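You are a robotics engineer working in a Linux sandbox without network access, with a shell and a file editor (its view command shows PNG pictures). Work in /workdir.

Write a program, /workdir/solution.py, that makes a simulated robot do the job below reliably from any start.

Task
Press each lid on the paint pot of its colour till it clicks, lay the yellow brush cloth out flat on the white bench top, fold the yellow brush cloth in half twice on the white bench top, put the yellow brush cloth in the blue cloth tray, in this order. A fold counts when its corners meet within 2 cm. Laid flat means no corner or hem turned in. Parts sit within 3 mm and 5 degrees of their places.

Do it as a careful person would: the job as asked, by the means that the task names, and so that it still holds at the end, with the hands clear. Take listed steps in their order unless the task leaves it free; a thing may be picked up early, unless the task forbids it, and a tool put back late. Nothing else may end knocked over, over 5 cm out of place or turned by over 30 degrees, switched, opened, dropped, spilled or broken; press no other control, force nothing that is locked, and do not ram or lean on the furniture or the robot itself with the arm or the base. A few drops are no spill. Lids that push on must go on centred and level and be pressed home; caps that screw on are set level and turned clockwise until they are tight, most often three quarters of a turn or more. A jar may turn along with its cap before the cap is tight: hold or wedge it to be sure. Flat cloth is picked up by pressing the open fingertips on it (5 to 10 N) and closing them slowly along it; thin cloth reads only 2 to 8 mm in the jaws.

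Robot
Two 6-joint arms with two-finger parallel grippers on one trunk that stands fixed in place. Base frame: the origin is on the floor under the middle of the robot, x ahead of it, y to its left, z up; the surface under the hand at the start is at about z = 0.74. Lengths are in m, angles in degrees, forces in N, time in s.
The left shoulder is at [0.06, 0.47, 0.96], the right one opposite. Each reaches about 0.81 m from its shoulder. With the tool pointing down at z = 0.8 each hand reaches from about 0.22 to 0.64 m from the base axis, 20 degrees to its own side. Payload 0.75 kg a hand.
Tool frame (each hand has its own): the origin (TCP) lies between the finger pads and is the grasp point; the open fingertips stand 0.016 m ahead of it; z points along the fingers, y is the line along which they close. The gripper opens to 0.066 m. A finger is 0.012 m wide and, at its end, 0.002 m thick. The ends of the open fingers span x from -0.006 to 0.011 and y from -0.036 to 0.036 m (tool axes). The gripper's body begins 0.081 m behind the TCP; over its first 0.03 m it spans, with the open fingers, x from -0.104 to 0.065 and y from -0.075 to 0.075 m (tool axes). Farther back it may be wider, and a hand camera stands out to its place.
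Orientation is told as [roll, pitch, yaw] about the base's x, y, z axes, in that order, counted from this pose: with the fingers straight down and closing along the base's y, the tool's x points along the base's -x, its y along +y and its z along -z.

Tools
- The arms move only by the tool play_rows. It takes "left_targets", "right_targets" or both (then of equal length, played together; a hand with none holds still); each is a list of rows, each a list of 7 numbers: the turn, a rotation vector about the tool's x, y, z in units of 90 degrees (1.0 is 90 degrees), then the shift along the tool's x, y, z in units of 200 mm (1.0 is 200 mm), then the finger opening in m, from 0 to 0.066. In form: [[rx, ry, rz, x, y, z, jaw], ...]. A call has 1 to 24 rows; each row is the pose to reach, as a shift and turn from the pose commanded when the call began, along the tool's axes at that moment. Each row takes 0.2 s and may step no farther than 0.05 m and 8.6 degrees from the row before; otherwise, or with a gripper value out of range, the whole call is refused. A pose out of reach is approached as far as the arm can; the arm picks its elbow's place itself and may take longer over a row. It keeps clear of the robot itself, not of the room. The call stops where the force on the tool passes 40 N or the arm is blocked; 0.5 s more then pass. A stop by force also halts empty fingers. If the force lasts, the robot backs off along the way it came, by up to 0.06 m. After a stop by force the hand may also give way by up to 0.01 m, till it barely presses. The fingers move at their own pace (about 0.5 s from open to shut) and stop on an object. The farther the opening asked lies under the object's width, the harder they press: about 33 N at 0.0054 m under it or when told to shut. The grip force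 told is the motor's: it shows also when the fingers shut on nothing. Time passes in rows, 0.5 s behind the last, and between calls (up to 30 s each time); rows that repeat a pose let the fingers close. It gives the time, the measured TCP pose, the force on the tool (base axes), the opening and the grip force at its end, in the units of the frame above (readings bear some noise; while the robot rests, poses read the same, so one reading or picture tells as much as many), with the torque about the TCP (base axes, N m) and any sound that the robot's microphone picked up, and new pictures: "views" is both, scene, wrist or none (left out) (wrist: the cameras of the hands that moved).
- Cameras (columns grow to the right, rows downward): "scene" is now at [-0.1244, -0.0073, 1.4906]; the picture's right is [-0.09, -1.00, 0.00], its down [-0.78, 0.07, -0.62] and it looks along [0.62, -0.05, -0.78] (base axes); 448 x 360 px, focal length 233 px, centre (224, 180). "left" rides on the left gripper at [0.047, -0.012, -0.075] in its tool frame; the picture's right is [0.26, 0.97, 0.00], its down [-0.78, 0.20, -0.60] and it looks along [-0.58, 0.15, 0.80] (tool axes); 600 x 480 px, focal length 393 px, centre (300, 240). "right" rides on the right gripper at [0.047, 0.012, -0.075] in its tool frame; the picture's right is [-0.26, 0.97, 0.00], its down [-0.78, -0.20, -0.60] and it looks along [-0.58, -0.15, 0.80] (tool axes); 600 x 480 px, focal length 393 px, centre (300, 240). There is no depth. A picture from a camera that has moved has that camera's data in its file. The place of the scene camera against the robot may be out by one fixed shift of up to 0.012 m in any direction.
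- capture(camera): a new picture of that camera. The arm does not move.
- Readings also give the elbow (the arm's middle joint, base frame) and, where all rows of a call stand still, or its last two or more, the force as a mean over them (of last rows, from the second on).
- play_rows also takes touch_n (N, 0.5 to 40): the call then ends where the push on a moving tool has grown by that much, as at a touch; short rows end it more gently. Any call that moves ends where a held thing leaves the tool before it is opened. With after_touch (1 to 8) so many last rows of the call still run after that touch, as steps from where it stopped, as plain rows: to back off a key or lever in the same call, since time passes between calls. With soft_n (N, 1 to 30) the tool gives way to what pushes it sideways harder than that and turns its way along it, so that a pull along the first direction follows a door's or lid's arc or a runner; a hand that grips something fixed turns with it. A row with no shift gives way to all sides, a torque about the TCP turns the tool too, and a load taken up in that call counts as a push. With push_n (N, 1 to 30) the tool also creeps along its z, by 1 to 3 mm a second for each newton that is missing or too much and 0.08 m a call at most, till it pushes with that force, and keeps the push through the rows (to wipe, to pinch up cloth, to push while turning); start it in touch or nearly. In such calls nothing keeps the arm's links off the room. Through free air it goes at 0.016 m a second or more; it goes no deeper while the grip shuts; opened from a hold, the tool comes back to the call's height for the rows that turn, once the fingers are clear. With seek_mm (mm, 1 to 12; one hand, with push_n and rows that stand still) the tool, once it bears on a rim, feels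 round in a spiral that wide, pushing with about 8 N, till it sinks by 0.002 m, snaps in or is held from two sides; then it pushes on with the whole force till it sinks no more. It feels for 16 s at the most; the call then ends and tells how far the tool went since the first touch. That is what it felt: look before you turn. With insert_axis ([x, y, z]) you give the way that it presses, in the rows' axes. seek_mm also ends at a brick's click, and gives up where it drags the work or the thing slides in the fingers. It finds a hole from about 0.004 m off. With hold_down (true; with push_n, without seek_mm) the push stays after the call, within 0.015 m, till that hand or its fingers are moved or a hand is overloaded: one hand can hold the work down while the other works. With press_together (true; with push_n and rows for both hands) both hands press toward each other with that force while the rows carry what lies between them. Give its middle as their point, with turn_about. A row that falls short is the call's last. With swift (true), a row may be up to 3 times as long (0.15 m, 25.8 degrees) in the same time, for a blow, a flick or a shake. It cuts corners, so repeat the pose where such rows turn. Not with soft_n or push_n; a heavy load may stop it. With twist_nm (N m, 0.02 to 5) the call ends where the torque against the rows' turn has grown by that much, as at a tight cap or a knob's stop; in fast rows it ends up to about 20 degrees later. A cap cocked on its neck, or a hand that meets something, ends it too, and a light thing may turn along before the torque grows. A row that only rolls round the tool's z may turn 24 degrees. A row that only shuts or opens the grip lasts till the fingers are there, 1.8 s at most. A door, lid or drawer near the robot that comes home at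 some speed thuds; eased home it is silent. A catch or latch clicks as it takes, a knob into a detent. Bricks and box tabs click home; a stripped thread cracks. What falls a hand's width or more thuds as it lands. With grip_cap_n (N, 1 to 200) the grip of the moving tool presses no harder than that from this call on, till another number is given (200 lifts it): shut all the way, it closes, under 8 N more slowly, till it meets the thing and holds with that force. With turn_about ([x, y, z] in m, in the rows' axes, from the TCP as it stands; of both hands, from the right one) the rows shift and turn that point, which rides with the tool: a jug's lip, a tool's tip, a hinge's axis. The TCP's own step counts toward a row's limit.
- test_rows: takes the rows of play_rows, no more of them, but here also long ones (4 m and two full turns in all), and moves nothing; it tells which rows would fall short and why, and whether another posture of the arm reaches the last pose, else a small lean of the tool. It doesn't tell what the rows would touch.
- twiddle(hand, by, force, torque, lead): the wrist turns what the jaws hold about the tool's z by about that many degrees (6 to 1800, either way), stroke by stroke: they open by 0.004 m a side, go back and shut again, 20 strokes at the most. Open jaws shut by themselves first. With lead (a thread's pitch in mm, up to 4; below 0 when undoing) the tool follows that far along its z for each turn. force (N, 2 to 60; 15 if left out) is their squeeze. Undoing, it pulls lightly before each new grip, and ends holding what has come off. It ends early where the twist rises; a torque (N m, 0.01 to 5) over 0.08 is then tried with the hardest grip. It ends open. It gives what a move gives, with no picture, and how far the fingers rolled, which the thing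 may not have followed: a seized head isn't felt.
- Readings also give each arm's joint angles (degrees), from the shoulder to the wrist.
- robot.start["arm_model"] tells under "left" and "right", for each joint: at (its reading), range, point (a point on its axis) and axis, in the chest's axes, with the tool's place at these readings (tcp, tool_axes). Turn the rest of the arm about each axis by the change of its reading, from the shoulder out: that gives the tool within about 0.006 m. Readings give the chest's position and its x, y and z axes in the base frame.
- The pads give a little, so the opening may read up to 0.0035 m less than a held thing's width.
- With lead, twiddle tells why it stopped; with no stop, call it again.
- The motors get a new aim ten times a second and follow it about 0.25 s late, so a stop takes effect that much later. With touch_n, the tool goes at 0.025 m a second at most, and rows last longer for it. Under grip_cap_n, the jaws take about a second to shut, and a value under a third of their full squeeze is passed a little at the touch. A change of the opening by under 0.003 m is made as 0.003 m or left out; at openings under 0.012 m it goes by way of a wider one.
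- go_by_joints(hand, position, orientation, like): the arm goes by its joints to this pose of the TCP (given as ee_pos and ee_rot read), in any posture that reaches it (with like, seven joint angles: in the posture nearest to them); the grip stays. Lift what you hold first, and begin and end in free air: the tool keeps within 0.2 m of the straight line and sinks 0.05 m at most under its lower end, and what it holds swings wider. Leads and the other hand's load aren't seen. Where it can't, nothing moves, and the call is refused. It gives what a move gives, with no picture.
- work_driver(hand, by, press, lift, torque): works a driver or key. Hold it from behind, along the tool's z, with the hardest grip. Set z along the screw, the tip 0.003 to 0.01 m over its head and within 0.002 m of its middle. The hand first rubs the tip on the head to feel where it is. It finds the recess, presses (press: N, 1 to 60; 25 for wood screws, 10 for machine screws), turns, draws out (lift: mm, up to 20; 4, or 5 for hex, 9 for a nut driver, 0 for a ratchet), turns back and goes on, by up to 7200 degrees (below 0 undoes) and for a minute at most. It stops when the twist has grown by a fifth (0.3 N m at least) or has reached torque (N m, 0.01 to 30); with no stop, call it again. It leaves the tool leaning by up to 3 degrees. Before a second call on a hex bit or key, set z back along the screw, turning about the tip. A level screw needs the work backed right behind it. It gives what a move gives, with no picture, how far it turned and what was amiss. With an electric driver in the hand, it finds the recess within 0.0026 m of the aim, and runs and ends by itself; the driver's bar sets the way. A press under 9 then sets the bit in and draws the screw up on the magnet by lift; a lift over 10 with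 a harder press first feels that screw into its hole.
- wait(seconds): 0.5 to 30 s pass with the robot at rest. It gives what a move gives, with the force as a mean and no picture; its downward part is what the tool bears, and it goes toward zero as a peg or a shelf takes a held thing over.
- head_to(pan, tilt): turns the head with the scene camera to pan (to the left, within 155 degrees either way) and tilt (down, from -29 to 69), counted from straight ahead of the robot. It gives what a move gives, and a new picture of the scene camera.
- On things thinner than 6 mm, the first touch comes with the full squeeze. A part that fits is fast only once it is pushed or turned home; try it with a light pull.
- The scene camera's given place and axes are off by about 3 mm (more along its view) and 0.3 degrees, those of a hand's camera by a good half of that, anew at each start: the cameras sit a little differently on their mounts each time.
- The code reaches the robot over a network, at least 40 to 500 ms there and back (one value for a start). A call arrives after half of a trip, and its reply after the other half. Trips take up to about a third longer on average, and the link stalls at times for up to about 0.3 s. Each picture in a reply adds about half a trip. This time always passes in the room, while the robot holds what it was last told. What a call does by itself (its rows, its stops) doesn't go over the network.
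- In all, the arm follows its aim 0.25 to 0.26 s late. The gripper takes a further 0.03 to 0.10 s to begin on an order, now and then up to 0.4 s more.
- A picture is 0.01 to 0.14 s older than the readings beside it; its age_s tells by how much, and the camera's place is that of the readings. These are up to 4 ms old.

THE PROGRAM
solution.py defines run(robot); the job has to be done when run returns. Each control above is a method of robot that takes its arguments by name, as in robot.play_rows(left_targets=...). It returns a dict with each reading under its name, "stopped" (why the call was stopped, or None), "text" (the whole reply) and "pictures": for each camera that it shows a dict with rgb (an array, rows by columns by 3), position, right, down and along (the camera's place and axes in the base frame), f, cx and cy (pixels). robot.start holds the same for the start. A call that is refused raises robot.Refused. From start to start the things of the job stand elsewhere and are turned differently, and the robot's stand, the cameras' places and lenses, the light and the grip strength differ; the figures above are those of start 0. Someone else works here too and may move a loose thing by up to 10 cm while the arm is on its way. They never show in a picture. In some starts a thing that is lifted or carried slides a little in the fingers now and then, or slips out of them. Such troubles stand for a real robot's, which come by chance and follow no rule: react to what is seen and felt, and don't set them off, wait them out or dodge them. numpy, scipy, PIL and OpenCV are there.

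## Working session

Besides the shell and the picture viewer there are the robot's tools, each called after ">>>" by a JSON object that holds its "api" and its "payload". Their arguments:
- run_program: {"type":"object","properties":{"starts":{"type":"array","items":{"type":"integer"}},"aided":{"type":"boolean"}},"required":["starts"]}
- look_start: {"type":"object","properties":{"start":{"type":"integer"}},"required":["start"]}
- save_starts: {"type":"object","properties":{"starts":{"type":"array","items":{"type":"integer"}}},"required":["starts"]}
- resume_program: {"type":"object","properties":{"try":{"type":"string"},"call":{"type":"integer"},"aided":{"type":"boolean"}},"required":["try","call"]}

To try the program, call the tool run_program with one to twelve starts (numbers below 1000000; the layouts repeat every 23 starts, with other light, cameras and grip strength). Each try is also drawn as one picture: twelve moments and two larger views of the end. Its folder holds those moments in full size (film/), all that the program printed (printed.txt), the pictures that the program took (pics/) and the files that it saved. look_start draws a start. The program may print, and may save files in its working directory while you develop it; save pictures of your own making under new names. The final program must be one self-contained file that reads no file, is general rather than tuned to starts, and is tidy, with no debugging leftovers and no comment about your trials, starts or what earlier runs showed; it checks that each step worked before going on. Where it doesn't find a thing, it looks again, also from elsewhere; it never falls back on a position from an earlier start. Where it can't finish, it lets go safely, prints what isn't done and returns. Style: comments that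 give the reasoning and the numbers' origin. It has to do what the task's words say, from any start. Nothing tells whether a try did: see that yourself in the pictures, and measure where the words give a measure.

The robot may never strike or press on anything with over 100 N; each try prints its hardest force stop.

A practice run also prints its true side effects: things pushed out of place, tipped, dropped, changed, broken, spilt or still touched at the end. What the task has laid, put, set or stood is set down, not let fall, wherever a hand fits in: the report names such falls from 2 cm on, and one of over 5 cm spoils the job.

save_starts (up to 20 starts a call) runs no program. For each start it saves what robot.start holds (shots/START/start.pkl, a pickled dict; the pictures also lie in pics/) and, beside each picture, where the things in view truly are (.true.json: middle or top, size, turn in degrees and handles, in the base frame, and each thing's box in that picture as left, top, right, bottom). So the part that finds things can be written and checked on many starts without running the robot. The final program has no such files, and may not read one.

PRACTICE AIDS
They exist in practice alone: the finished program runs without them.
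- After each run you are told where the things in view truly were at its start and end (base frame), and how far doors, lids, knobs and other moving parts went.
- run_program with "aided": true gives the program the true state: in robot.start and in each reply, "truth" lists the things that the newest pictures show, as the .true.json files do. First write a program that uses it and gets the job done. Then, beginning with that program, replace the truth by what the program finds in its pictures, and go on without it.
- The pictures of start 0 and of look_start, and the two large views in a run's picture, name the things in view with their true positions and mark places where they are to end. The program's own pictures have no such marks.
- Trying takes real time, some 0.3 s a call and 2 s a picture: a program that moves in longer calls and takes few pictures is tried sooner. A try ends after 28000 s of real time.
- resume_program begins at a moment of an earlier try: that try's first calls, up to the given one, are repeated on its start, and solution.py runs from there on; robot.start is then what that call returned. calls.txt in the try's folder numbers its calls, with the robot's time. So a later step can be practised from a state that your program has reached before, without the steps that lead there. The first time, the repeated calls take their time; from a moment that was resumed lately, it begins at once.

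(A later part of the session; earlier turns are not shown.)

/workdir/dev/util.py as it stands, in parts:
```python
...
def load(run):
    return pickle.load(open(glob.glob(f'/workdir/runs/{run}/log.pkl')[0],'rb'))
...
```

```bash
mkdir -p /workdir/src; cd /workdir/src; cat > 00_head.py <<'EOF'
"""Lids on the paint pots; brush cloth spread, folded twice and put in its tray."""
import itertools

import cv2
import numpy as np
from scipy import ndimage
from scipy.optimize import least_squares, linear_sum_assignment

BENCH_Z = 0.74    # height of the bench top, from the robot's description
TIP = 0.016       # the fingertips stand this far ahead of the TCP
OPEN = 0.066      # widest opening of the jaws
UP = np.array([0.0, 0.0, 1.0])
FINGERS_DOWN = np.diag([-1.0, 1.0, -1.0])   # tool axes at roll = pitch = yaw = 0


class GiveUp(Exception):
    """A step can't be finished; the message says why."""


# ---------------------------------------------------------------- geometry

def norm(v):
    return np.linalg.norm(v, axis=-1)


def unit(v):
    v = np.asarray(v, float)
    return v / np.maximum(norm(v), 1e-12)[..., None]


def turn(vector):
    """Rotation matrix of a rotation vector (radians)."""
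    return cv2.Rodrigues(np.asarray(vector, float))[0]


def turn_vector(matrix):
    """Rotation vector of a matrix; unlike OpenCV's it is exact for tiny angles too."""
    skew = (matrix - matrix.T)[[2, 0, 1], [1, 2, 0]] / 2
    sine, cosine = norm(skew), (np.trace(matrix) - 1) / 2
    if cosine < -0.99:
        return cv2.Rodrigues(matrix)[0].ravel()
    return skew if sine < 1e-9 else skew * np.arctan2(sine, cosine) / sine


def heading(degrees):
    """Level unit vector at this angle from the base's x."""
    return np.array([np.cos(np.radians(degrees)), np.sin(np.radians(degrees)), 0.0])


def bearing(v):
    return float(np.degrees(np.arctan2(v[1], v[0])))


def wrap(degrees, period=360):
    return (degrees + period / 2) % period - period / 2


def at_height(point, z):
    return np.array([point[0], point[1], z])


def tool_axes(yaw=0.0, tilt=0.0, toward=0.0):
    """Fingers down, closing across the bearing `yaw` (the way the hand's camera
    looks), then leaned by `tilt` so that they point out to the bearing `toward`."""
    return turn(np.radians(tilt) * heading(toward - 90)) @ turn(np.radians(yaw) * UP) @ FINGERS_DOWN


def axes_from_reading(angles):
    roll, pitch, yaw = np.radians(angles)
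    return turn([0, 0, yaw]) @ turn([0, pitch, 0]) @ turn([roll, 0, 0]) @ FINGERS_DOWN


def reading_from_axes(axes):
    m = axes @ FINGERS_DOWN
    return np.degrees([np.arctan2(m[2, 1], m[2, 2]), -np.arcsin(m[2, 0]), np.arctan2(m[1, 0], m[0, 0])])


def blur(image, sigma):
    return cv2.GaussianBlur(image, (0, 0), sigma)


def disc(radius):
    size = 2 * int(round(radius)) + 1
    return cv2.getStructuringElement(cv2.MORPH_ELLIPSE, (size, size))


def grow(mask, radius):
    return cv2.dilate(mask.astype(np.uint8), disc(radius)) > 0


def shrink(mask, radius):
    return cv2.erode(mask.astype(np.uint8), disc(radius)) > 0


class Grid:
    """A plan of the bench: rows run along x, columns along y, `step` metres apart."""

    def __init__(self, x0, x1, y0, y1, step):
        self.origin, self.step = np.array([x0, y0]), step
        self.shape = (int((x1 - x0) / step), int((y1 - y0) / step))

    def cells(self, points):
        """(column, row) of points."""
        return ((np.asarray(points)[..., :2] - self.origin) / self.step)[..., ::-1]

    def points(self, cells, z=BENCH_Z):
        xy = np.asarray(cells, float)[..., ::-1] * self.step + self.origin
        return np.concatenate([xy, np.full(xy.shape[:-1] + (1,), z)], -1)

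    def everywhere(self, z=BENCH_Z):
        return self.points(np.indices(self.shape)[::-1].transpose(1, 2, 0), z)

    def read(self, image, points, outside=0.0):
        cells = self.cells(points)
        return ndimage.map_coordinates(np.asarray(image, np.float32), [cells[..., 1], cells[..., 0]],
                                       order=1, cval=outside)


class Picture:
    """A picture with its camera's place and axes (right, down, along) in the base frame."""

    def __init__(self, data, arm=None):
        self.rgb = np.asarray(data["rgb"])
        self.focal = data["f"]
        self.centre = np.array([data["cx"], data["cy"]]) - 0.5
        self.told = (np.array(data["position"], float), np.array([data["right"], data["down"], data["along"]]).T)
        self.position, self.axes = self.told
        self.arm = arm
        if arm is not None:
            self.joints, self.width = arm.q.copy(), arm.width
            self.correct(arm.error)

    def correct(self, error):
        """Move a hand camera from where it was read to where it is, given the arm's errors."""
        read_tcp, read_axes = self.arm.forward(self.joints)
        self.tcp, self.tool = self.arm.true_pose(self.joints, error)
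        self.position = self.tcp + self.tool @ (read_axes.T @ (self.told[0] - read_tcp) + error[11:14])
        self.axes = self.tool @ turn(error[14:17]) @ read_axes.T @ self.told[1]

    def pixels(self, points):
        local = (points - self.position) @ self.axes
        return local[..., :2] / np.maximum(local[..., 2:], 1e-3) * self.focal + self.centre

    def rays(self, pixels):
        flat = (np.asarray(pixels, float) - self.centre) / self.focal
        return np.concatenate([flat, np.ones(flat.shape[:-1] + (1,))], -1) @ self.axes.T

    def on_level(self, pixels, z=BENCH_Z):
        """Where the rays through these pixels meet the height z."""
        rays = self.rays(pixels)
        return self.position + rays * (z - self.position[2]) / np.minimum(rays[..., 2:], -1e-3)

    def from_above(self, image, grid, z=BENCH_Z):
        """`image` (of this picture's size) as a plan of the level z; 0 where it shows nothing."""
        pixels = self.pixels(grid.everywhere(z)).astype(np.float32)
        return cv2.remap(np.asarray(image, np.float32), pixels.clip(-9, 9999), None, cv2.INTER_LINEAR)

    def balanced(self):
        """Colours as shares of the bench's white, which takes out exposure and colour cast.
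        The bench fills the brightest part of every picture that is used."""
        image = self.rgb.astype(np.float32)
        least = blur(image, 1.5).min(2)
        low, high = np.percentile(least, [80, 97])
        return image / image[(least >= low) & (least <= high)].mean(0).clip(1)
EOF
cat > 10_arm.py <<'EOF'


# ---------------------------------------------------------------- the arms

JOINTS = [0, 1, 3, 4, 5, 6]   # of the seven that are listed, the third doesn't move
# How the soft joints answer, measured as command minus reading on the resting arm:
STIFFNESS = np.array([43.0, 265.0, 227.0, 10.0, 37.0, 10.4])   # N m per radian
FRICTION = np.radians([0.24, 0.65, 0.44, 0.0, 0.08, 0.3])      # lag behind the last movement
SAG = np.radians([0.0, 2.36, 1.7, 0.0, 6.0, 0.0])              # per metre of the hand's lever
# Spread of the errors in the readings: six joint zeros, shift (3) and lean (2) of the
# arm's foot, shift (3) and turn (3) of the camera on its mount. They follow the
# description: tool 2 to 6 degrees and some mm off, cameras about 2 mm and 0.2 degrees.
ERROR_SPREAD = np.r_[np.radians([1.5, 0.7, 0.9, 4, 3, 4]), 0.005, 0.005, 0.003, np.radians([0.3, 0.3]),
                     [0.0015] * 3, np.radians([0.2] * 3)]


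class Arm:
    """One arm's kinematics and state. Joint vectors are motor readings in radians;
    poses are true ones unless they come from forward()."""

    def __init__(self, side, start):
        model, chest = start["arm_model"][side], np.array(start["chest position"])
        self.side = side
        self.sign = 1 if side == "left" else -1
        self.at = np.radians(model["at"])[JOINTS]
        self.limits = np.radians(model["range"])[JOINTS]
        self.joint_axes = unit(np.array(model["axis"])[JOINTS])
        self.joint_points = np.array(model["point"])[JOINTS] + chest
        self.tcp = np.array(model["tcp"]) + chest
        self.tool = turn(turn_vector(np.array(model["tool_axes"]).T @ FINGERS_DOWN)) @ FINGERS_DOWN
        self.shoulder = self.joint_points[1]
        self.error = np.zeros(len(ERROR_SPREAD))
        self.read(start)
        self.aim = self.q.copy()             # joints that the arm is meant to stand at
        self.command = self.forward(self.q)  # the pose that the next rows count from
        self.jaw = OPEN                      # opening asked for
        self.push = np.zeros(3)              # force that the tool is meant to press with

    def chain(self, q):
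        """Each joint's axis and point, and the tool's pose, at joint angles q."""
        rotation, shift, axes, points = np.eye(3), np.zeros(3), [], []
        for axis, point, angle in zip(self.joint_axes, self.joint_points, q - self.at):
            axes.append(rotation @ axis)
            points.append(rotation @ point + shift)
            step = turn(axes[-1] * angle)
            rotation, shift = step @ rotation, step @ (shift - points[-1]) + points[-1]
        return np.array(axes), np.array(points), rotation @ self.tcp + shift, rotation @ self.tool

    def forward(self, q):
        return self.chain(q)[2:]

    def inverse(self, position, axes, q):
        """Joints near q that give this pose (Newton's method), or None."""
        for _ in range(25):
            joint_axes, points, tcp, tool = self.chain(q)
            miss = np.r_[position - tcp, turn_vector(axes @ tool.T)]
            if norm(miss) < 1e-5:
                return q
            jacobian = np.hstack([np.cross(joint_axes, tcp - points), joint_axes]).T
            step = np.linalg.solve(jacobian.T @ jacobian + 1e-7 * np.eye(6), jacobian.T @ miss)
            q = q + step * min(1.0, 0.6 / max(abs(step)))
        return None

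    def true_pose(self, q, error=None):
        error = self.error if error is None else error
        position, axes = self.forward(q + error[:6])
        lean = turn([error[9], error[10], 0])
        return self.shoulder + error[6:9] + lean @ (position - self.shoulder), lean @ axes

    def joints_for(self, position, axes, near=None):
        """Readings at which the tool truly has this pose, or None if it is out of reach."""
        lean = turn([self.error[9], self.error[10], 0])
        position = self.shoulder + lean.T @ (position - self.shoulder - self.error[6:9])
        axes = lean.T @ axes
        # Upper arm and forearm reach 0.606 m together; the wrist lies 0.2 m behind the TCP.
        wrist = position - 0.2 * axes[:, 2] - self.shoulder
        if norm(wrist) > 0.6:
            return None
        if near is None:
            way = self.sign * bearing(wrist)
            near = np.radians([-way, 20, 80, 0, 70, wrap(self.sign * bearing(axes[:, 1]) - self.sign * 90 - way)])
        q = self.inverse(position, axes, near + self.error[:6])
        if q is None:
            return None
        q = q - self.error[:6]
        room = np.radians(2)   # left for the sag and friction allowances
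        return q if np.all((q > self.limits[:, 0] + room) & (q < self.limits[:, 1] - room)) else None

    def command_for(self, q, moving=0.0, push=np.zeros(3)):
        """The pose to ask for so that the soft joints end up at q, pressing with `push`."""
        axes, points, tcp, tool = self.chain(q)
        weight = np.cross(tcp - 0.14 * tool[:, 2] - points, -UP)
        pressing = np.cross(tcp + TIP * tool[:, 2] - points, push)
        return self.forward(q - SAG * (axes * weight).sum(1) + FRICTION * moving
                            + (axes * pressing).sum(1) / STIFFNESS)

    def read(self, reply):
        key = self.side + "_"
        # The pose is told more finely than the joints are.
        told = np.radians(reply[key + "joint angles"])[JOINTS]
        fine = self.inverse(np.array(reply[key + "ee_pos"]), axes_from_reading(reply[key + "ee_rot"]), told)
        self.q = fine if fine is not None and max(abs(fine - told)) < 0.05 else told
        self.width = reply[key + "width"]
        self.force = np.array(reply.get(key + "mean force", reply[key + "force"]))

    @property
    def position(self):
        return self.true_pose(self.q)[0]

    @property
    def axes(self):
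        return self.true_pose(self.q)[1]

    @property
    def aimed(self):
        return self.true_pose(self.aim)

    def outward(self, point):
        """Bearing of a point as seen from the shoulder."""
        return bearing(np.asarray(point)[:2] - self.shoulder[:2])


class Way:
    """A waypoint; what is left out stays as it was."""

    def __init__(self, position=None, axes=None, jaw=None, push=None):
        self.position, self.axes, self.jaw, self.push = position, axes, jaw, push


class Rig:
    """The robot, moved and read in true base coordinates."""

    def __init__(self, robot):
        self.robot = robot
        self.left, self.right = self.arms = [Arm(side, robot.start) for side in ("left", "right")]
        self.reply = robot.start
        self.heard = ""

    def other(self, arm):
        return self.right if arm is self.left else self.left

    def take(self, reply):
        self.reply = reply
        self.heard += reply["text"].lower()
        for arm in self.arms:
            arm.read(reply)
        return reply

    def wait(self, seconds=0.5):
        self.take(self.robot.wait(seconds=seconds))

    def look(self, arm=None):
        """A picture from this arm's camera, or from the scene camera."""
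        name = arm.side if arm else "scene"
        return Picture(self.robot.capture(camera=name)["pictures"][name], arm)

    def swing(self, arm, position, axes):
        """Go by the joints, through free air. This also tells exactly what is commanded."""
        q = arm.joints_for(np.asarray(position, float), axes)
        if q is None:
            raise GiveUp("a pose is out of reach")
        command = arm.command_for(q)
        like = np.zeros(7)
        like[JOINTS] = np.degrees(q)
        self.take(self.robot.go_by_joints(hand=arm.side, position=command[0].tolist(),
                                          orientation=reading_from_axes(command[1]).tolist(), like=like.tolist()))
        arm.aim, arm.command, arm.push = q, command, np.zeros(3)

    def move(self, ways, speed=0.15, **options):
        """Lead one or both arms ({arm: [Way, ...]}) along straight lines, in step with each
        other. Returns why the robot stopped early, or None."""
        rows = {arm: [] for arm in ways}
        state = {arm: (*arm.aimed, arm.jaw, arm.push) for arm in ways}
        joints = {arm: arm.aim for arm in ways}
        moving = {arm: np.zeros(6) for arm in ways}
        for leg in zip(*ways.values()):
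            goal, count = {}, 1
            for arm, way in zip(ways, leg):
                asked = (way.position, way.axes, way.jaw, way.push)
                goal[arm] = [old if new is None else np.asarray(new, float) for old, new in zip(state[arm], asked)]
                # A row lasts 0.2 s. Jaws and push change gently: 6 mm and 3 N a row.
                count = max(count, norm(goal[arm][0] - state[arm][0]) / (0.2 * speed),
                            np.degrees(norm(turn_vector(state[arm][1].T @ goal[arm][1]))) / 6,
                            abs(goal[arm][2] - state[arm][2]) / 0.006 if speed < 0.1 else 0,
                            norm(goal[arm][3] - state[arm][3]) / 3)
            count = int(np.ceil(count - 1e-6))
            for arm in ways:
                (p0, axes0, jaw0, push0), (p1, axes1, jaw1, push1) = state[arm], goal[arm]
                twist = turn_vector(axes0.T @ axes1)
                for share in np.arange(1, count + 1) / count:
                    q = arm.joints_for(p0 + share * (p1 - p0), axes0 @ turn(share * twist), joints[arm])
                    if q is None:
                        raise GiveUp("a pose is out of reach")
                    # Friction turns round within about 0.15 degrees of a joint's movement.
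                    moving[arm] = np.clip(moving[arm] + (q - joints[arm]) / np.radians(0.15), -1, 1)
                    joints[arm], push = q, push0 + share * (push1 - push0)
                    rows[arm].append((arm.command_for(q, moving[arm], push), jaw0 + share * (jaw1 - jaw0), q, push))
            state = goal
        if "touch_n" not in options:
            # Let the arm catch up, then drop the friction allowance, or it would creep on.
            for arm, played in rows.items():
                _, jaw, q, push = played[-1]
                played += [played[-1], (arm.command_for(q, 0.0, push), jaw, q, push)]
        return self.play(rows, **options)

    def play(self, rows, **options):
        """Play rows of (commanded pose, jaw, aimed joints, push), 24 to a call."""
        rows = self.within_limits(rows, 3 if options.get("swift") else 1)
        for first in range(0, len(next(iter(rows.values()))), 24):
            part = {arm: played[first:first + 24] for arm, played in rows.items()}
            targets = {}
            for arm, played in part.items():
                origin, frame = arm.command
                targets[arm.side + "_targets"] = [
                    [*(turn_vector(frame.T @ axes) / (np.pi / 2)).tolist(),
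                     *(frame.T @ (position - origin) / 0.2).tolist(), float(np.clip(jaw, 0, OPEN))]
                    for (position, axes), jaw, _, _ in played]
            stopped = self.take(self.robot.play_rows(**targets, **options))["stopped"]
            for arm, played in part.items():
                if stopped:
                    self.resume(arm, played)
                else:
                    arm.command, arm.jaw, arm.aim, arm.push = played[-1]
            if stopped:
                return stopped
        return None

    @staticmethod
    def within_limits(rows, factor):
        """Split rows that would step farther than the 0.05 m and 8.6 degrees allowed."""
        out = {arm: [] for arm in rows}
        before = {arm: arm.command for arm in rows}
        for step in zip(*rows.values()):
            change = {arm: (row[0][0] - before[arm][0], turn_vector(before[arm][1].T @ row[0][1]))
                      for arm, row in zip(rows, step)}
            count = int(max(max(norm(shift) / 0.049, np.degrees(norm(twist)) / 8.4)
                            for shift, twist in change.values()) / factor) + 1
            for arm, row in zip(rows, step):
                (position, axes), (shift, twist) = before[arm], change[arm]
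                out[arm] += [((position + shift * k / count, axes @ turn(twist * k / count)), *row[1:])
                             for k in range(1, count + 1)]
                before[arm] = row[0]
        return out

    @staticmethod
    def resume(arm, played):
        """After a stop the command lies on the rows' line, as far along as the tool got."""
        poses = [arm.command] + [row[0] for row in played]
        tcp, best = arm.forward(arm.q)[0], None
        for (p0, axes0), (p1, axes1), row in zip(poses, poses[1:], played):
            share = np.clip((tcp - p0) @ (p1 - p0) / max((p1 - p0) @ (p1 - p0), 1e-12), 0, 1)
            position = p0 + share * (p1 - p0)
            if best is None or norm(position - tcp) < best[0]:
                best = norm(position - tcp), (position, axes0 @ turn(share * turn_vector(axes0.T @ axes1))), row[1]
        _, arm.command, arm.jaw = best
        arm.aim, arm.push = arm.q.copy(), np.zeros(3)

    def go(self, arm, position=None, axes=None, jaw=None, push=None, **options):
        return self.move({arm: [Way(position, axes, jaw, push)]}, **options)

    def shift(self, arm, vector, **options):
        return self.go(arm, arm.aimed[0] + np.asarray(vector), **options)

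    def settle(self, *arms, within=0.001):
        """Nudge joints that friction has left short of their aim."""
        for _ in range(3):
            if all(norm(arm.position - arm.aimed[0]) < within for arm in arms):
                return
            rows = {}
            for arm in arms:
                moving = np.clip((arm.aim - arm.q) / np.radians(0.12), -1.15, 1.15)
                rows[arm] = [(arm.command_for(arm.aim, share * moving), arm.jaw, arm.aim, np.zeros(3))
                             for share in (1, 1, 1, 0)]
            self.play(rows)
EOF
cat > 20_calib.py <<'EOF'


# ---------------------------------------------------------------- self-calibration
# The readings are some degrees off, too much for a lid or a level pinch. But the errors
# are fixed during a start, and the bench's grain and paint marks show well. So each hand
# looks at the bench from several poses, and the errors are those that make all the
# pictures agree on where each patch of it lies.

GRAIN_GRID = Grid(0.25, 0.98, -0.75, 0.6, 0.0015)
PATCH = 16   # half width of a matched patch, in cells
# For the left hand, mirrored for the right: TCP, the way the camera looks, outward lean.
# They spread every joint's angle and stay 6 cm above all that lies on the bench.
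CALIBRATION_POSES = [((0.38, 0.22, 1.00), -10, 0), ((0.54, 0.34, 0.94), -75, 0), ((0.58, 0.17, 0.96), -125, 25),
                     ((0.50, 0.10, 0.91), -15, 25), ((0.36, 0.06, 1.02), 15, 5), ((0.48, 0.00, 0.95), 60, 20),
                     ((0.56, 0.12, 0.93), 85, 25), ((0.46, 0.16, 0.90), 10, 0)]


def grain(picture):
    """The bench's fine texture seen from above, and where it can be trusted."""
    colours = blur(picture.balanced(), 1.5)
    plain = (colours.min(2) > 0.4) & (colours.min(2) > 0.8 * colours.max(2))
    # Small coloured spots are paint marks and welcome; anything larger stands on the bench.
    plain = ~grow(shrink(~plain, 3), 10)
    seen = picture.from_above(plain, GRAIN_GRID) > 0.99
    height = picture.position[2] - BENCH_Z
    seen &= norm((GRAIN_GRID.everywhere() - picture.position)[..., :2]) < 2.2 * height
    weight = seen.astype(np.float32)
    light = picture.from_above(blur(np.log(picture.rgb.astype(np.float32) + 5).mean(2), 0.7), GRAIN_GRID) * weight
    fine, coarse = (blur(light, sigma) / blur(weight, sigma).clip(1e-3) for sigma in (0.7, 3))
    return np.tanh((fine - coarse) / 0.02) * weight, shrink(seen, PATCH)


def matching_patches(first, second, reach):
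    """Cells of patches in one grain plan and of the same patches in another."""
    (a, a_ok), (b, b_ok) = first, second
    edge = PATCH + reach
    rows, columns = np.nonzero((a_ok & b_ok)[edge:-edge:PATCH, edge:-edge:PATCH])
    found = []
    for v, u in zip(rows * PATCH + edge, columns * PATCH + edge):
        score = cv2.matchTemplate(b[v - edge:v + edge + 1, u - edge:u + edge + 1],
                                  a[v - PATCH:v + PATCH + 1, u - PATCH:u + PATCH + 1], cv2.TM_CCOEFF_NORMED)
        j, i = np.unravel_index(score.argmax(), score.shape)
        if score[j, i] > 0.45 and 0 < i < 2 * reach and 0 < j < 2 * reach:
            du, dv = (0.5 * (s[0] - s[2]) / min(s[0] - 2 * s[1] + s[2], -1e-6)
                      for s in (score[j, i - 1:i + 2], score[j - 1:j + 2, i]))
            found.append((u, v, u + i - reach + du, v + j - reach + dv))
    if len(found) < 8:
        return None
    found = np.array(found)
    # Two views of a plane differ by a homography; what doesn't follow it is a false match.
    agree = cv2.findHomography(found[:, :2], found[:, 2:], cv2.RANSAC, 1.5)[1]
    if agree is None or agree.sum() < 8:
        return None
    found = found[agree.ravel() > 0]
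    return found[::max(1, len(found) // 20)]


def fit_errors(arms, pictures):
    """Set the arms' errors from these pictures. Returns how far (m) the fingertips may
    still be off, judged by the fit's own covariance."""
    count = len(ERROR_SPREAD)

    def apply(scaled):
        for arm, values in zip(arms, scaled.reshape(-1, count)):
            arm.error = values * ERROR_SPREAD
        for picture in pictures:
            picture.correct(picture.arm.error)

    def misses(scaled):
        apply(scaled)
        gaps = [(a.on_level(in_a) - b.on_level(in_b))[:, :2].ravel() for a, b, in_a, in_b in matches]
        return np.concatenate(gaps + [[]]) / 0.001

    scaled = np.concatenate([arm.error / ERROR_SPREAD for arm in arms])
    information = np.eye(len(scaled))
    # Search 45 mm around at first (7 degrees at 0.35 m), less as the errors shrink.
    for reach in (30, 20, 10, 4):
        plans = [grain(picture) for picture in pictures]
        matches = []
        for (a, plan_a), (b, plan_b) in itertools.combinations(zip(pictures, plans), 2):
            found = matching_patches(plan_a, plan_b, reach)
            if found is not None:
                matches.append((a, b, a.pixels(GRAIN_GRID.points(found[:, :2])),
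                                b.pixels(GRAIN_GRID.points(found[:, 2:]))))
        for tolerance in (20, 10, 5, 2, 1, 1) if reach > 10 else (3, 1, 1):
            miss = misses(scaled)
            slopes = np.array([misses(scaled + 1e-3 * step) - miss for step in np.eye(len(scaled))]).T / 1e-3
            weight = 1 / (1 + (miss / tolerance) ** 2)
            information = slopes.T @ (slopes * weight[:, None]) + np.eye(len(scaled))
            scaled = scaled - np.linalg.solve(information, slopes.T @ (weight * miss) + scaled)
        apply(scaled)
    spread = np.sqrt(np.diag(np.linalg.inv(information))).reshape(-1, count) * ERROR_SPREAD
    return 0.2 * spread[:, 3:5].max()   # the wrist's two leaning joints, over the hand's 0.2 m


def park(rig, arm):
    """Take an empty hand up and back to its own side, out of the way of the other and of the cameras."""
    if arm.position[2] < 0.9:
        rig.go(arm, at_height(arm.aimed[0], 0.92))
    rig.swing(arm, [0.32, 0.42 * arm.sign, 1.02], tool_axes())


def calibrate(rig):
    pictures = []
    for arm in rig.arms:
        rig.swing(arm, [0.32, 0.42 * arm.sign, 1.02], tool_axes())
    # If the bench shows too little (glare), look again from poses a little to the side.
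    for aside in (0.0, 0.03, -0.03):
        for arm in rig.arms:
            for (x, y, z), yaw, tilt in CALIBRATION_POSES:
                position = np.array([x - abs(aside), arm.sign * (y + aside), z])
                axes = tool_axes(arm.sign * (yaw + 400 * aside), tilt, arm.outward(position))
                try:
                    rig.swing(arm, position, axes)
                except (GiveUp, rig.robot.Refused):
                    continue
                rig.wait()
                pictures.append(rig.look(arm))
            park(rig, arm)
        if fit_errors(rig.arms, pictures) < 0.0015:
            return pictures
    raise GiveUp("the hand cameras don't show enough of the bench to tell where the hands are")
EOF
cat > ../dev/proxy.py <<'EOF'


# ==== development only
import pickle, time, builtins, traceback, os
class Proxy:
    def __init__(s,robot):
        s._r=robot; s.start=robot.start; s.Refused=robot.Refused; s.log=[('start',{},dict(robot.start))]; s.truth={}; s.t0=time.time(); s.n=0
        s._note(robot.start)
    def _note(s,r):
        s.t=r.get('t',getattr(s,'t',0))
        for t in r.get('truth') or []: s.truth[t['name']]=t
    def __getattr__(s,name):
        def call(**kw):
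            s.n+=1
            r=getattr(s._r,name)(**kw); s._note(r); d=dict(r)
            if d.get('pictures'): d['pictures']={c:{k:v for k,v in p.items() if k!='rgb'} for c,p in d['pictures'].items()}
            s.log.append((name,kw,d))
            if 'left_ee_pos' in r:
                extra=[x for x in r['text'].split('\n') if not x.startswith(('left','right','t:','chest','head'))]
                if extra: say('   >>',' | '.join(extra)[:200])
            return r
        return call
LOG=open('log.txt','w'); PX=None; PICS=[]; NOTES=[]
def fmt(a):
    if isinstance(a,np.ndarray): return np.array2string(a,precision=4,suppress_small=True,max_line_width=200).replace('\n','')
    if isinstance(a,(float,np.floating)): return '%.4g'%a
    if isinstance(a,(list,tuple)): return '['+', '.join(fmt(x) for x in a)+']'
    return str(a)
def say(*a): print('[%d %.0f/%.0f]'%(PX.n,PX.t,time.time()-PX.t0),*map(fmt,a),file=LOG,flush=True)
_look=Rig.look
def _look2(s,arm=None):
    p=_look(s,arm); p.n=PX.n; p.truth={t['name']:t for t in PX.log[-1][2].get('truth') or []}; p.tag=getattr(PX,'__dict__').get('tag',''); PICS.append(p); return p
Rig.look=_look2
def tag(t): PX.tag=t; say('##',t)
def dump():
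    out=[]
    for p in PICS:
        d={k:v for k,v in p.__dict__.items() if k in('focal','centre','told','position','axes','joints','width','tcp','tool','n','truth','tag')}
        d['png']=cv2.imencode('.png',p.rgb)[1]; d['side']=p.arm.side if p.arm else 'scene'; out.append(d)
    st={k:v for k,v in PX.start.items() if k!='pictures'}
    pickle.dump(dict(pics=out,calls=PX.log[1:],start=st,notes=NOTES,errors=[a.error for a in RIG[0].arms] if RIG else None),open('log.pkl','wb'))
RIG=[]
_init=Rig.__init__
def _init2(s,r): _init(s,r); RIG.append(s)
Rig.__init__=_init2
def run(robot):
    global PX
    PX=Proxy(robot)
    try: main(PX)
    except Exception: say(traceback.format_exc()); print(traceback.format_exc()[-600:])
    finally: say('end'); dump()
EOF
cat > ../dev/x4.py <<'EOF'
def main(robot):
    rig=Rig(robot); pics=calibrate(rig)
    for a in rig.arms: say(a.side,'err',np.degrees(a.error[:6]),a.error[6:9],np.degrees(a.error[9:11]),a.error[11:14],np.degrees(a.error[14:]))
    a=rig.left; rng=np.random.default_rng(0)
    def rep(t): say(t,'miss mm',(a.position-a.aimed[0])*1000,'deg',np.degrees(turn_vector(a.axes@a.aimed[1].T)),'joint',np.degrees(a.q-a.aim).round(2))
    rig.swing(a,[0.4,0.2,0.92],tool_axes()); rep('swing'); rig.settle(a); rep('settle')
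    for d in [(0.1,0,0),(0,0,-.05),(0,.05,0),(0.003,0,0),(0,-.002,0),(0,0,.002),(-.15,-.1,0),(0,0,.1),(0,0,-.01)]:
        rig.shift(a,d); rep(str(d)); rig.settle(a,within=.0006); rep('  settle')
    rig.wait(5); rep('wait')
    for a,p in [(rig.left,[.55,.25,.8]),(rig.right,[.58,-.25,.8]),(rig.right,[.28,-.15,.8])]:
        for yaw,jaw in [(0,0),(0,OPEN),(-90*a.sign,OPEN)]:
            rig.swing(a,at_height(p,.9),tool_axes(yaw)); rig.go(a,at_height(p,.77),jaw=jaw); rep('above')
            s=rig.go(a,at_height(p,.735),speed=.025,touch_n=4); say('touch',a.side,yaw,jaw,a.position,a.force,s and s[:30])
            rig.go(a,push=-8*UP); say('   pushed',a.position,a.force)
            rig.go(a,at_height(p,.85),push=0*UP); rep('up'); rig.settle(a); rep('  settle')
        park(rig,a)
EOF
cat > ../build.sh <<'EOF'
#!/bin/bash
# build.sh final | build.sh dev/xN.py
cd /workdir
if [ "$1" = final ]; then cat src/*.py > solution.py; else cat src/*.py dev/proxy.py $1 > solution.py; fi
cat src/*.py > dev/sol.py; python3 -m py_compile solution.py; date
EOF
chmod +x ../build.sh; ../build.sh dev/x4.py; cd ../dev; python3 -c "
from sol import *
import pickle
st=pickle.load(open('../shots/1/start.pkl','rb'))
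for side in ['left','right']:
    a=Arm(side,st); print(np.degrees(a.q))
    for (x,y,z),yaw,tilt in CALIBRATION_POSES:
        p=np.array([x,y*a.sign,z]); q=a.joints_for(p,tool_axes(a.sign*yaw,tilt,a.outward(p))); print(None if q is None else np.degrees(q).round())
"
```

```text
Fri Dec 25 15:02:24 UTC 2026
[ 2.90059620e+01 -5.77436788e+00  1.00228849e+02  7.41680935e-02
  8.67105625e+01  2.89557557e+01]
[38. 10. 89.  0. 81. 28.]
[ 15.  30.  70.  -0.  80. -60.]
[ 30.  34.  62.  -0.  59. -95.]
[40. 31. 77.  0. 47. 25.]
[54. 27. 59.  0. 89. 69.]
[ 48.  48.  38.   0.  74. 108.]
[ 35.  38.  62.   0.  55. 120.]
[38. 34. 71.  0. 75. 48.]
[5.50453449e+01 3.13037314e+01 5.56505849e+01 5.34101939e-02
 9.44243489e+01 5.45011152e+01]
[38. 10. 89.  0. 81. 28.]
[ 15.  30.  70.  -0.  80. -60.]
[ 30.  34.  62.  -0.  59. -95.]
[40. 31. 77.  0. 47. 25.]
[54. 28. 59.  0. 89. 69.]
[ 48.  48.  38.   0.  74. 108.]
[ 35.  38.  62.   0.  55. 120.]
[38. 34. 71.  0. 75. 48.]
```

>>> {"api": "run_program", "payload": {"starts": [1,5], "aided": true}}

```text
start 1: the program ran to its end; ended at 290 s after 164 calls; force stops 0; side effects: none; picture: runs/007_start1/film.png
truly, at the start (base frame, m): paint pot strip middle [0.415, 0.245, 0.766], turned -88.0 degrees; blue pot lid middle [0.326, 0.188, 0.754], turned 130.0 degrees; green pot lid middle [0.283, 0.111, 0.751], turned -8.0 degrees; red pot lid middle [0.313, 0.384, 0.751], turned 33.0 degrees; black pot lid middle [0.302, 0.278, 0.754], turned 169.0 degrees; yellow brush cloth middle [0.441, -0.131, 0.762], its own corners [[0.371, -0.217, 0.745], [0.437, -0.145, 0.741], [0.508, -0.043, 0.741], [0.352, -0.172, 0.753]], 21% lying open; white bench top top [0.6, -0.23, 0.74], turned -90.0 degrees; cloth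 tray top [0.461, -0.383, 0.744], turned -103.0 degrees; paint pot board middle [0.37, 0.243, 0.744], turned -88.0 degrees; blue cloth tray middle [0.461, -0.383, 0.752], turned -103.0 degrees
truly, at the end (base frame, m): paint pot strip middle [0.415, 0.245, 0.766], turned -88.0 degrees; blue pot lid middle [0.326, 0.188, 0.754], turned 130.0 degrees; green pot lid middle [0.283, 0.111, 0.751], turned -8.0 degrees; red pot lid middle [0.313, 0.384, 0.751], turned 33.0 degrees; black pot lid middle [0.302, 0.278, 0.754], turned 169.0 degrees; yellow brush cloth middle [0.441, -0.131, 0.762], its own corners [[0.371, -0.217, 0.745], [0.437, -0.145, 0.741], [0.508, -0.043, 0.741], [0.352, -0.172, 0.753]], 21% lying open; white bench top top [0.6, -0.23, 0.74], turned -90.0 degrees; cloth tray top [0.464, -0.382, 0.744], turned -103.0 degrees; blue cloth tray middle [0.464, -0.382, 0.752], turned -103.0 degrees; paint pot board middle [0.37, 0.243, 0.744], turned -88.0 degrees

start 5: the program ran to its end; ended at 308 s after 169 calls; force stops 0; side effects: none; picture: runs/007_start5/film.png
truly, at the start (base frame, m): paint pot strip middle [0.426, 0.234, 0.766], turned -88.0 degrees; blue pot lid middle [0.309, 0.18, 0.754], turned 90.0 degrees; green pot lid middle [0.31, 0.107, 0.752], turned 35.0 degrees; red pot lid middle [0.35, 0.344, 0.754], turned 146.0 degrees; black pot lid middle [0.335, 0.264, 0.754], turned 92.0 degrees; yellow brush cloth middle [0.437, -0.137, 0.761], its own corners [[0.36, -0.217, 0.749], [0.459, -0.159, 0.741], [0.505, -0.061, 0.741], [0.34, -0.154, 0.746]], 23% lying open; white bench top top [0.6, -0.23, 0.74], turned -90.0 degrees; cloth tray top [0.449, -0.436, 0.744], turned -90.0 degrees; paint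 pot board middle [0.381, 0.232, 0.744], turned -88.0 degrees
truly, at the end (base frame, m): paint pot strip middle [0.426, 0.234, 0.766], turned -88.0 degrees; blue pot lid middle [0.309, 0.18, 0.754], turned 90.0 degrees; green pot lid middle [0.31, 0.107, 0.752], turned 35.0 degrees; red pot lid middle [0.35, 0.344, 0.754], turned 146.0 degrees; black pot lid middle [0.335, 0.264, 0.754], turned 92.0 degrees; yellow brush cloth middle [0.437, -0.137, 0.761], its own corners [[0.36, -0.217, 0.749], [0.459, -0.159, 0.741], [0.505, -0.061, 0.741], [0.34, -0.154, 0.746]], 23% lying open; white bench top top [0.6, -0.23, 0.74], turned -90.0 degrees; cloth tray top [0.449, -0.436, 0.744], turned -90.0 degrees; blue cloth tray middle [0.449, -0.436, 0.752], turned -90.0 degrees; paint pot board middle [0.381, 0.232, 0.744], turned -88.0 degrees
```

```bash
cd /workdir; cut -c1-220 runs/007_start1/log.txt | grep -v '>>'; grep -E "err|touch|pushed" runs/007_start5/log.txt | cut -c1-200
```

```text
[54 68/68] left err [-0.5198  0.03   -0.2018  0.1857  3.6008  2.8199] [ 0.0001  0.0022 -0.0003] [ 0.2025 -0.0793] [-0.0017 -0.001  -0.0018] [ 0.2021 -0.0724  0.0043]
[54 68/68] right err [-0.6618 -0.2885  0.293   3.8794 -0.7054  3.1694] [-0.0001 -0.0022 -0.0008] [ 0.2265 -0.0566] [-0.0002 -0.0003 -0.0002] [-0.0907  0.1191  0.0195]
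[55 90/78] swing miss mm [-2.1732  2.8579  2.0295] deg [ 0.0579  0.2302 -0.2475] joint [-0.16 -0.62  0.54  0.1   0.29 -0.44]
[58 95/83] settle miss mm [ 0.2716  0.5128 -0.2127] deg [ 0.06    0.0211 -0.1466] joint [-0.06  0.03 -0.   -0.04  0.03 -0.19]
[59 97/84] (0.1, 0, 0) miss mm [-0.1614  1.2972  1.4556] deg [0.0164 0.1168 0.3234] joint [-0.13 -0.16 -0.    0.05  0.27  0.18]
[62 102/87]   settle miss mm [ 0.3593  0.4199 -0.4665] deg [-0.0048  0.0278 -0.0765] joint [-0.07  0.06 -0.01  0.02 -0.03 -0.15]
[63 104/89] (0, 0, -0.05) miss mm [-0.9738  1.3385  1.9307] deg [ 0.1066  0.1187 -0.0471] joint [-0.06 -0.33  0.22 -0.03  0.27 -0.1 ]
[66 108/92]   settle miss mm [ 0.7536  0.0728 -2.4213] deg [-0.0014 -0.0771 -0.0512] joint [-0.03  0.24  0.05 -0.04 -0.36 -0.07]
[67 110/93] (0, 0.05, 0) miss mm [-0.1819  0.2631 -1.7002] deg [0.1546 0.1247 0.1737] joint [ 0.02  0.19  0.01 -0.09 -0.02  0.22]
[68 112/94]   settle miss mm [-0.1812  0.2604  0.0357] deg [ 0.0303 -0.1651 -0.0323] joint [ 0.02 -0.14  0.25 -0.11 -0.24  0.03]
[69 113/95] (0.003, 0, 0) miss mm [-0.6876 -0.7222  0.9841] deg [ 0.1381  0.0306 -0.0287] joint [ 0.15 -0.07 -0.08 -0.12  0.24  0.17]
[71 116/97]   settle miss mm [-0.3921  0.1825  0.175 ] deg [ 0.2275 -0.0717 -0.1226] joint [ 0.1  -0.07  0.09 -0.25  0.02  0.06]
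[72 118/98] (0, -0.002, 0) miss mm [-0.8789  0.873   0.8755] deg [0.0426 0.0334 0.0659] joint [-0.04 -0.26  0.28 -0.02  0.03  0.04]
[74 121/101]   settle miss mm [ 0.5304  0.1956 -0.0447] deg [ 0.0394 -0.0672  0.0658] joint [-0.02  0.05 -0.08 -0.07 -0.01  0.07]
[75 123/102] (0, 0, 0.002) miss mm [ 1.0297 -0.1138 -0.671 ] deg [-0.0678 -0.1611  0.0592] joint [-0.04  0.12 -0.07 -0.01 -0.22  0.03]
[78 128/105]   settle miss mm [ 0.0326  0.295  -0.5175] deg [0.1471 0.0264 0.0709] joint [ 0.02  0.08 -0.03 -0.13  0.04  0.13]
[79 130/107] (-0.15, -0.1, 0) miss mm [-0.6833 -1.7451 -0.649 ] deg [ 0.1146 -0.1369 -0.2251] joint [ 0.3   0.19 -0.18 -0.2  -0.02  0.17]
[82 135/112]   settle miss mm [-0.1516  0.0066 -0.2404] deg [ 0.0129 -0.0256 -0.0299] joint [ 0.03 -0.    0.05 -0.03 -0.06  0.01]
[83 137/113] (0, 0, 0.1) miss mm [-0.6061 -0.2243 -0.4348] deg [-0.0931  0.0913  0.0149] joint [ 0.02 -0.03  0.14  0.13 -0.11  0.01]
[84 139/114]   settle miss mm [ 0.4011 -0.2094  0.0204] deg [-0.1057 -0.2103  0.0147] joint [ 0.02 -0.07  0.09 -0.09 -0.25  0.05]
[85 140/115] (0, 0, -0.01) miss mm [-0.0631  0.0092  0.3434] deg [ 0.0012 -0.1177  0.0247] joint [ 0.05 -0.08  0.05 -0.09 -0.05  0.09]
[85 140/115]   settle miss mm [-0.0631  0.0092  0.3434] deg [ 0.0012 -0.1177  0.0247] joint [ 0.05 -0.08  0.05 -0.09 -0.05  0.09]
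[86 146/118] wait miss mm [ 0.0377 -0.0917  0.7141] deg [-0.1036 -0.2126  0.02  ] joint [ 0.04 -0.16  0.1  -0.09 -0.16  0.08]
[88 150/120] above miss mm [-0.3442  2.2537  1.7072] deg [-0.0813  0.1852  0.3783] joint [-0.26 -0.33  0.3   0.17  0.17  0.04]
[89 152/121] touch left 0 0 [0.5485 0.2528 0.757 ] [ 3.2 -1.1 -1.9] stopped in row 4 (left hand): 
[90 153/122]    pushed [0.5418 0.2557 0.7596] [ 4.45 -1.79 -1.55]
[91 155/124] up miss mm [-2.2238  1.6852 14.9735] deg [0.2164 0.3916 0.0673] joint [-0.06 -1.23 -0.67 -0.04  2.34  0.03]
[94 160/126]   settle miss mm [-2.4169  1.6972 14.5796] deg [ 0.315   0.3879 -0.028 ] joint [-0.02 -1.21 -0.62 -0.13  2.31 -0.  ]
[96 164/128] above miss mm [-0.9045  0.0967  0.3981] deg [-0.0841  0.1879  0.0783] joint [-0.03 -0.12  0.16  0.17  0.1  -0.03]
[97 166/129] touch left 0 0.066 [0.5492 0.2507 0.7569] [-2.8  0.5  2.4] stopped in row 5 (left hand): 
[98 168/131]    pushed [0.5459 0.252  0.7572] [ 6.65 -2.9  -0.03]
[99 170/132] up miss mm [0.4214 0.2328 9.5232] deg [-0.0226 -0.1938 -0.0387] joint [-0.02 -0.71 -0.57 -0.06  1.09 -0.04]
[102 174/135]   settle miss mm [-1.4811  0.6098  8.0998] deg [0.0047 0.2016 0.1625] joint [-0.03 -0.76 -0.2   0.08  1.14  0.12]
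[104 179/137] above miss mm [0.8044 0.6389 1.3729] deg [ 0.1141 -0.0285  0.1603] joint [-0.05 -0.03 -0.24 -0.13  0.29  0.16]
[105 181/139] touch left -90 0.066 [0.5496 0.2513 0.757 ] [-1.1  0.   0.5] stopped in row 5 (left hand): 
[106 183/140]    pushed [0.5468 0.253  0.7574] [ 5.54 -3.3   0.21]
[107 185/141] up miss mm [1.342  0.3729 7.6124] deg [-0.0135 -0.1978  0.1659] joint [-0.07 -0.4  -0.76 -0.07  0.98  0.11]
[110 190/144]   settle miss mm [-1.8617  2.1543  4.1501] deg [0.3087 0.3898 0.0584] joint [-0.08 -0.49  0.08 -0.12  0.88  0.01]
[114 198/149] above miss mm [ 2.7884 -1.7111  1.8519] deg [ 0.1186 -0.2145 -0.2457] joint [-0.28  0.1  -0.58  0.03  0.23 -0.04]
[115 201/150] touch right 0 0 [ 0.5833 -0.2517  0.7566] [3.  1.2 2.9] stopped in row 6 (right hand):
[116 202/151]    pushed [ 0.5811 -0.2504  0.7564] [ 4.02  1.96 -1.01]
[117 204/153] up miss mm [ 2.7786 -1.9063 10.2454] deg [ 0.2285 -0.6726 -0.2623] joint [-0.27 -0.72 -0.6  -0.05  0.62  0.  ]
[120 209/156]   settle miss mm [ 1.2671 -1.8788  8.6373] deg [ 0.1068 -0.2833 -0.1518] joint [-0.22 -0.63 -0.46 -0.01  0.8  -0.07]
[122 213/158] above miss mm [ 2.0976 -1.7189 11.1875] deg [-0.0555 -0.4124 -0.2092] joint [-0.16 -1.05 -0.17 -0.22  0.86  0.11]
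[123 214/159] touch right 0 0.066 [ 0.5821 -0.2517  0.7821] [-7.4 -2.4  0.1] stopped in row 1 (right hand):
[124 216/160]    pushed [ 0.5777 -0.251   0.7853] [-5.22 -2.4   0.32]
[125 218/161] up miss mm [3.583  0.1822 9.1257] deg [-0.0581  0.1764  0.1218] joint [-0.13  0.79 -3.27  0.02  2.67 -0.26]
[128 223/164]   settle miss mm [ 1.8398  0.4543 10.3032] deg [-0.0482 -0.1141  0.0667] joint [ 0.   -0.04 -1.92 -0.09  1.87 -0.06]
[130 227/166] above miss mm [-0.4619 -0.0875  0.433 ] deg [-0.0121  0.1912 -0.2231] joint [-0.01  0.   -0.09  0.07  0.27  0.19]
[131 229/167] touch right 90 0.066 [ 0.5783 -0.2505  0.7574] [-0.1 -0.5 -1.2] stopped in row 4 (right hand):
[132 231/169]    pushed [ 0.5712 -0.2518  0.7576] [ 7.77  3.03 -1.06]
[133 233/170] up miss mm [-0.8782 -0.3512 11.1535] deg [-0.2122  0.3895  0.0994] joint [ 0.02 -0.34 -1.5  -0.04  2.28 -0.08]
[136 238/173]   settle miss mm [-2.5939 -1.4264  9.4149] deg [-0.436   0.7696  0.1706] joint [ 0.01 -0.42 -1.01 -0.1   2.31 -0.16]
[140 246/178] above miss mm [-1.447  -1.8572  1.3904] deg [-0.2373  0.0736 -0.1729] joint [ 0.06 -0.39  0.37 -0.11  0.26  0.31]
[141 248/179] touch right 0 0 [ 0.2778 -0.1523  0.7558] [-0.5 -1.   1.6] stopped in row 5 (right hand):
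[142 250/181]    pushed [ 0.2755 -0.1545  0.756 ] [ 1.92  2.48 -0.2 ]
[143 252/182] up miss mm [-2.9931 -2.964   5.4574] deg [-0.0599  0.1766  0.1725] joint [ 0.06 -1.15  0.57  0.13  0.74 -0.19]
[146 257/185]   settle miss mm [-1.2976 -1.7691  4.1445] deg [-0.2503  0.1556  0.3754] joint [ 0.02 -0.63  0.05 -0.02  0.88 -0.34]
[148 260/187] above miss mm [-1.4212 -2.6791 -0.5212] deg [-0.3431  0.0501 -0.0873] joint [ 0.03 -0.16  0.48 -0.23 -0.    0.29]
[149 262/188] touch right 0 0.066 [ 0.2781 -0.1524  0.7561] [-0.2 -0.6  3.5] stopped in row 5 (right hand):
[150 264/189]    pushed [ 0.2759 -0.1548  0.7563] [ 2.48  2.5  -0.58]
[151 266/190] up miss mm [-0.6399 -0.4876  4.9852] deg [0.0501 0.0853 0.1745] joint [-0.01 -0.66 -0.11  0.12  0.78 -0.25]
[154 271/193]   settle miss mm [-0.7941 -2.2785  4.1304] deg [-0.3596  0.1633  0.0746] joint [-0.06 -0.6  -0.   -0.09  0.99 -0.08]
[156 276/195] above miss mm [-0.2373 -0.8271  1.4115] deg [-0.1315  0.1779 -0.1048] joint [-0.08 -0.21  0.01  0.11  0.41 -0.06]
[157 278/196] touch right 90 0.066 [ 0.2798 -0.1513  0.7558] [ 0.2 -0.6  4.6] stopped in row 5 (right hand):
[158 280/197]    pushed [ 0.2786 -0.152   0.756 ] [1.72 2.26 0.72]
[159 282/198] up miss mm [-0.7502 -1.5912  5.1641] deg [-0.0608  0.1712  0.2007] joint [-0.09 -0.76 -0.    0.13  0.9  -0.37]
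[162 287/201]   settle miss mm [-0.1454 -1.4281  4.7422] deg [-0.0553 -0.0238  0.1   ] joint [-0.07 -0.7   0.01 -0.06  0.73 -0.14]
[164 290/203] end
[54 70/72] left err [-0.0187 -0.2765 -0.4473 -0.9912  0.0571 -0.4986] [-0.0006 -0.0003 -0.0012] [0.0885 0.3824] [-0.0005  0.001  -0.0006] [-0.1258  0.0193 -0.0208]
[54 70/72] right err [-0.8111 -0.1747 -0.5233  3.1146 -1.4692  2.3793] [ 0.0006  0.0003 -0.0022] [0.0008 0.1541] [ 0.0013  0.0026 -0.0017] [-0.1572  0.1213 -0.0504]
[94 166/131] touch left 0 0 [0.5502 0.2519 0.7565] [-1.7 -0.7  2.3] stopped in row 5 (left hand): 
[95 168/132]    pushed [0.5481 0.254  0.7563] [ 5.35 -2.49 -0.34]
[102 180/140] touch left 0 0.066 [0.5497 0.251  0.7563] [-1.8  0.7  1.2] stopped in row 5 (left hand): 
[103 182/142]    pushed [0.5457 0.2533 0.7565] [ 4.95 -2.32  0.19]
[110 196/149] touch left -90 0.066 [0.5489 0.2519 0.7564] [ 3.2 -1.3  2.3] stopped in row 5 (left hand): 
[111 198/150]    pushed [0.5435 0.2547 0.7572] [ 3.4  -1.74  0.21]
[120 216/161] touch right 0 0 [ 0.5809 -0.2519  0.7562] [1.3 0.6 3.4] stopped in row 5 (right hand):
[121 218/163]    pushed [ 0.5763 -0.2527  0.7562] [ 1.13  0.46 -0.16]
[128 230/170] touch right 0 0.066 [ 0.582  -0.2504  0.7559] [1.9 1.9 2.3] stopped in row 6 (right hand):
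[129 232/171]    pushed [ 0.5797 -0.2516  0.756 ] [6.54 2.9  0.84]
[136 246/179] touch right 90 0.066 [ 0.5804 -0.2509  0.7564] [0.5 1.5 2.2] stopped in row 5 (right hand):
[137 248/180]    pushed [ 0.578  -0.2517  0.7563] [ 5.53  2.67 -0.39]
[146 266/191] touch right 0 0 [ 0.2799 -0.151   0.7557] [-0.8 -0.6  2.5] stopped in row 5 (right hand):
[147 267/192]    pushed [ 0.2785 -0.1527  0.7557] [ 1.23  0.99 -1.17]
[154 280/199] touch right 0 0.066 [ 0.2792 -0.1507  0.7561] [ 0.5 -0.3  4. ] stopped in row 5 (right hand):
[155 282/200]    pushed [ 0.2776 -0.1525  0.7559] [2.09 2.88 0.9 ]
[162 295/207] touch right 90 0.066 [ 0.279  -0.1514  0.7559] [-0.6 -1.8  0.7] stopped in row 5 (right hand):
[163 297/208]    pushed [ 0.2769 -0.1541  0.7559] [1.08 1.77 0.17]
```

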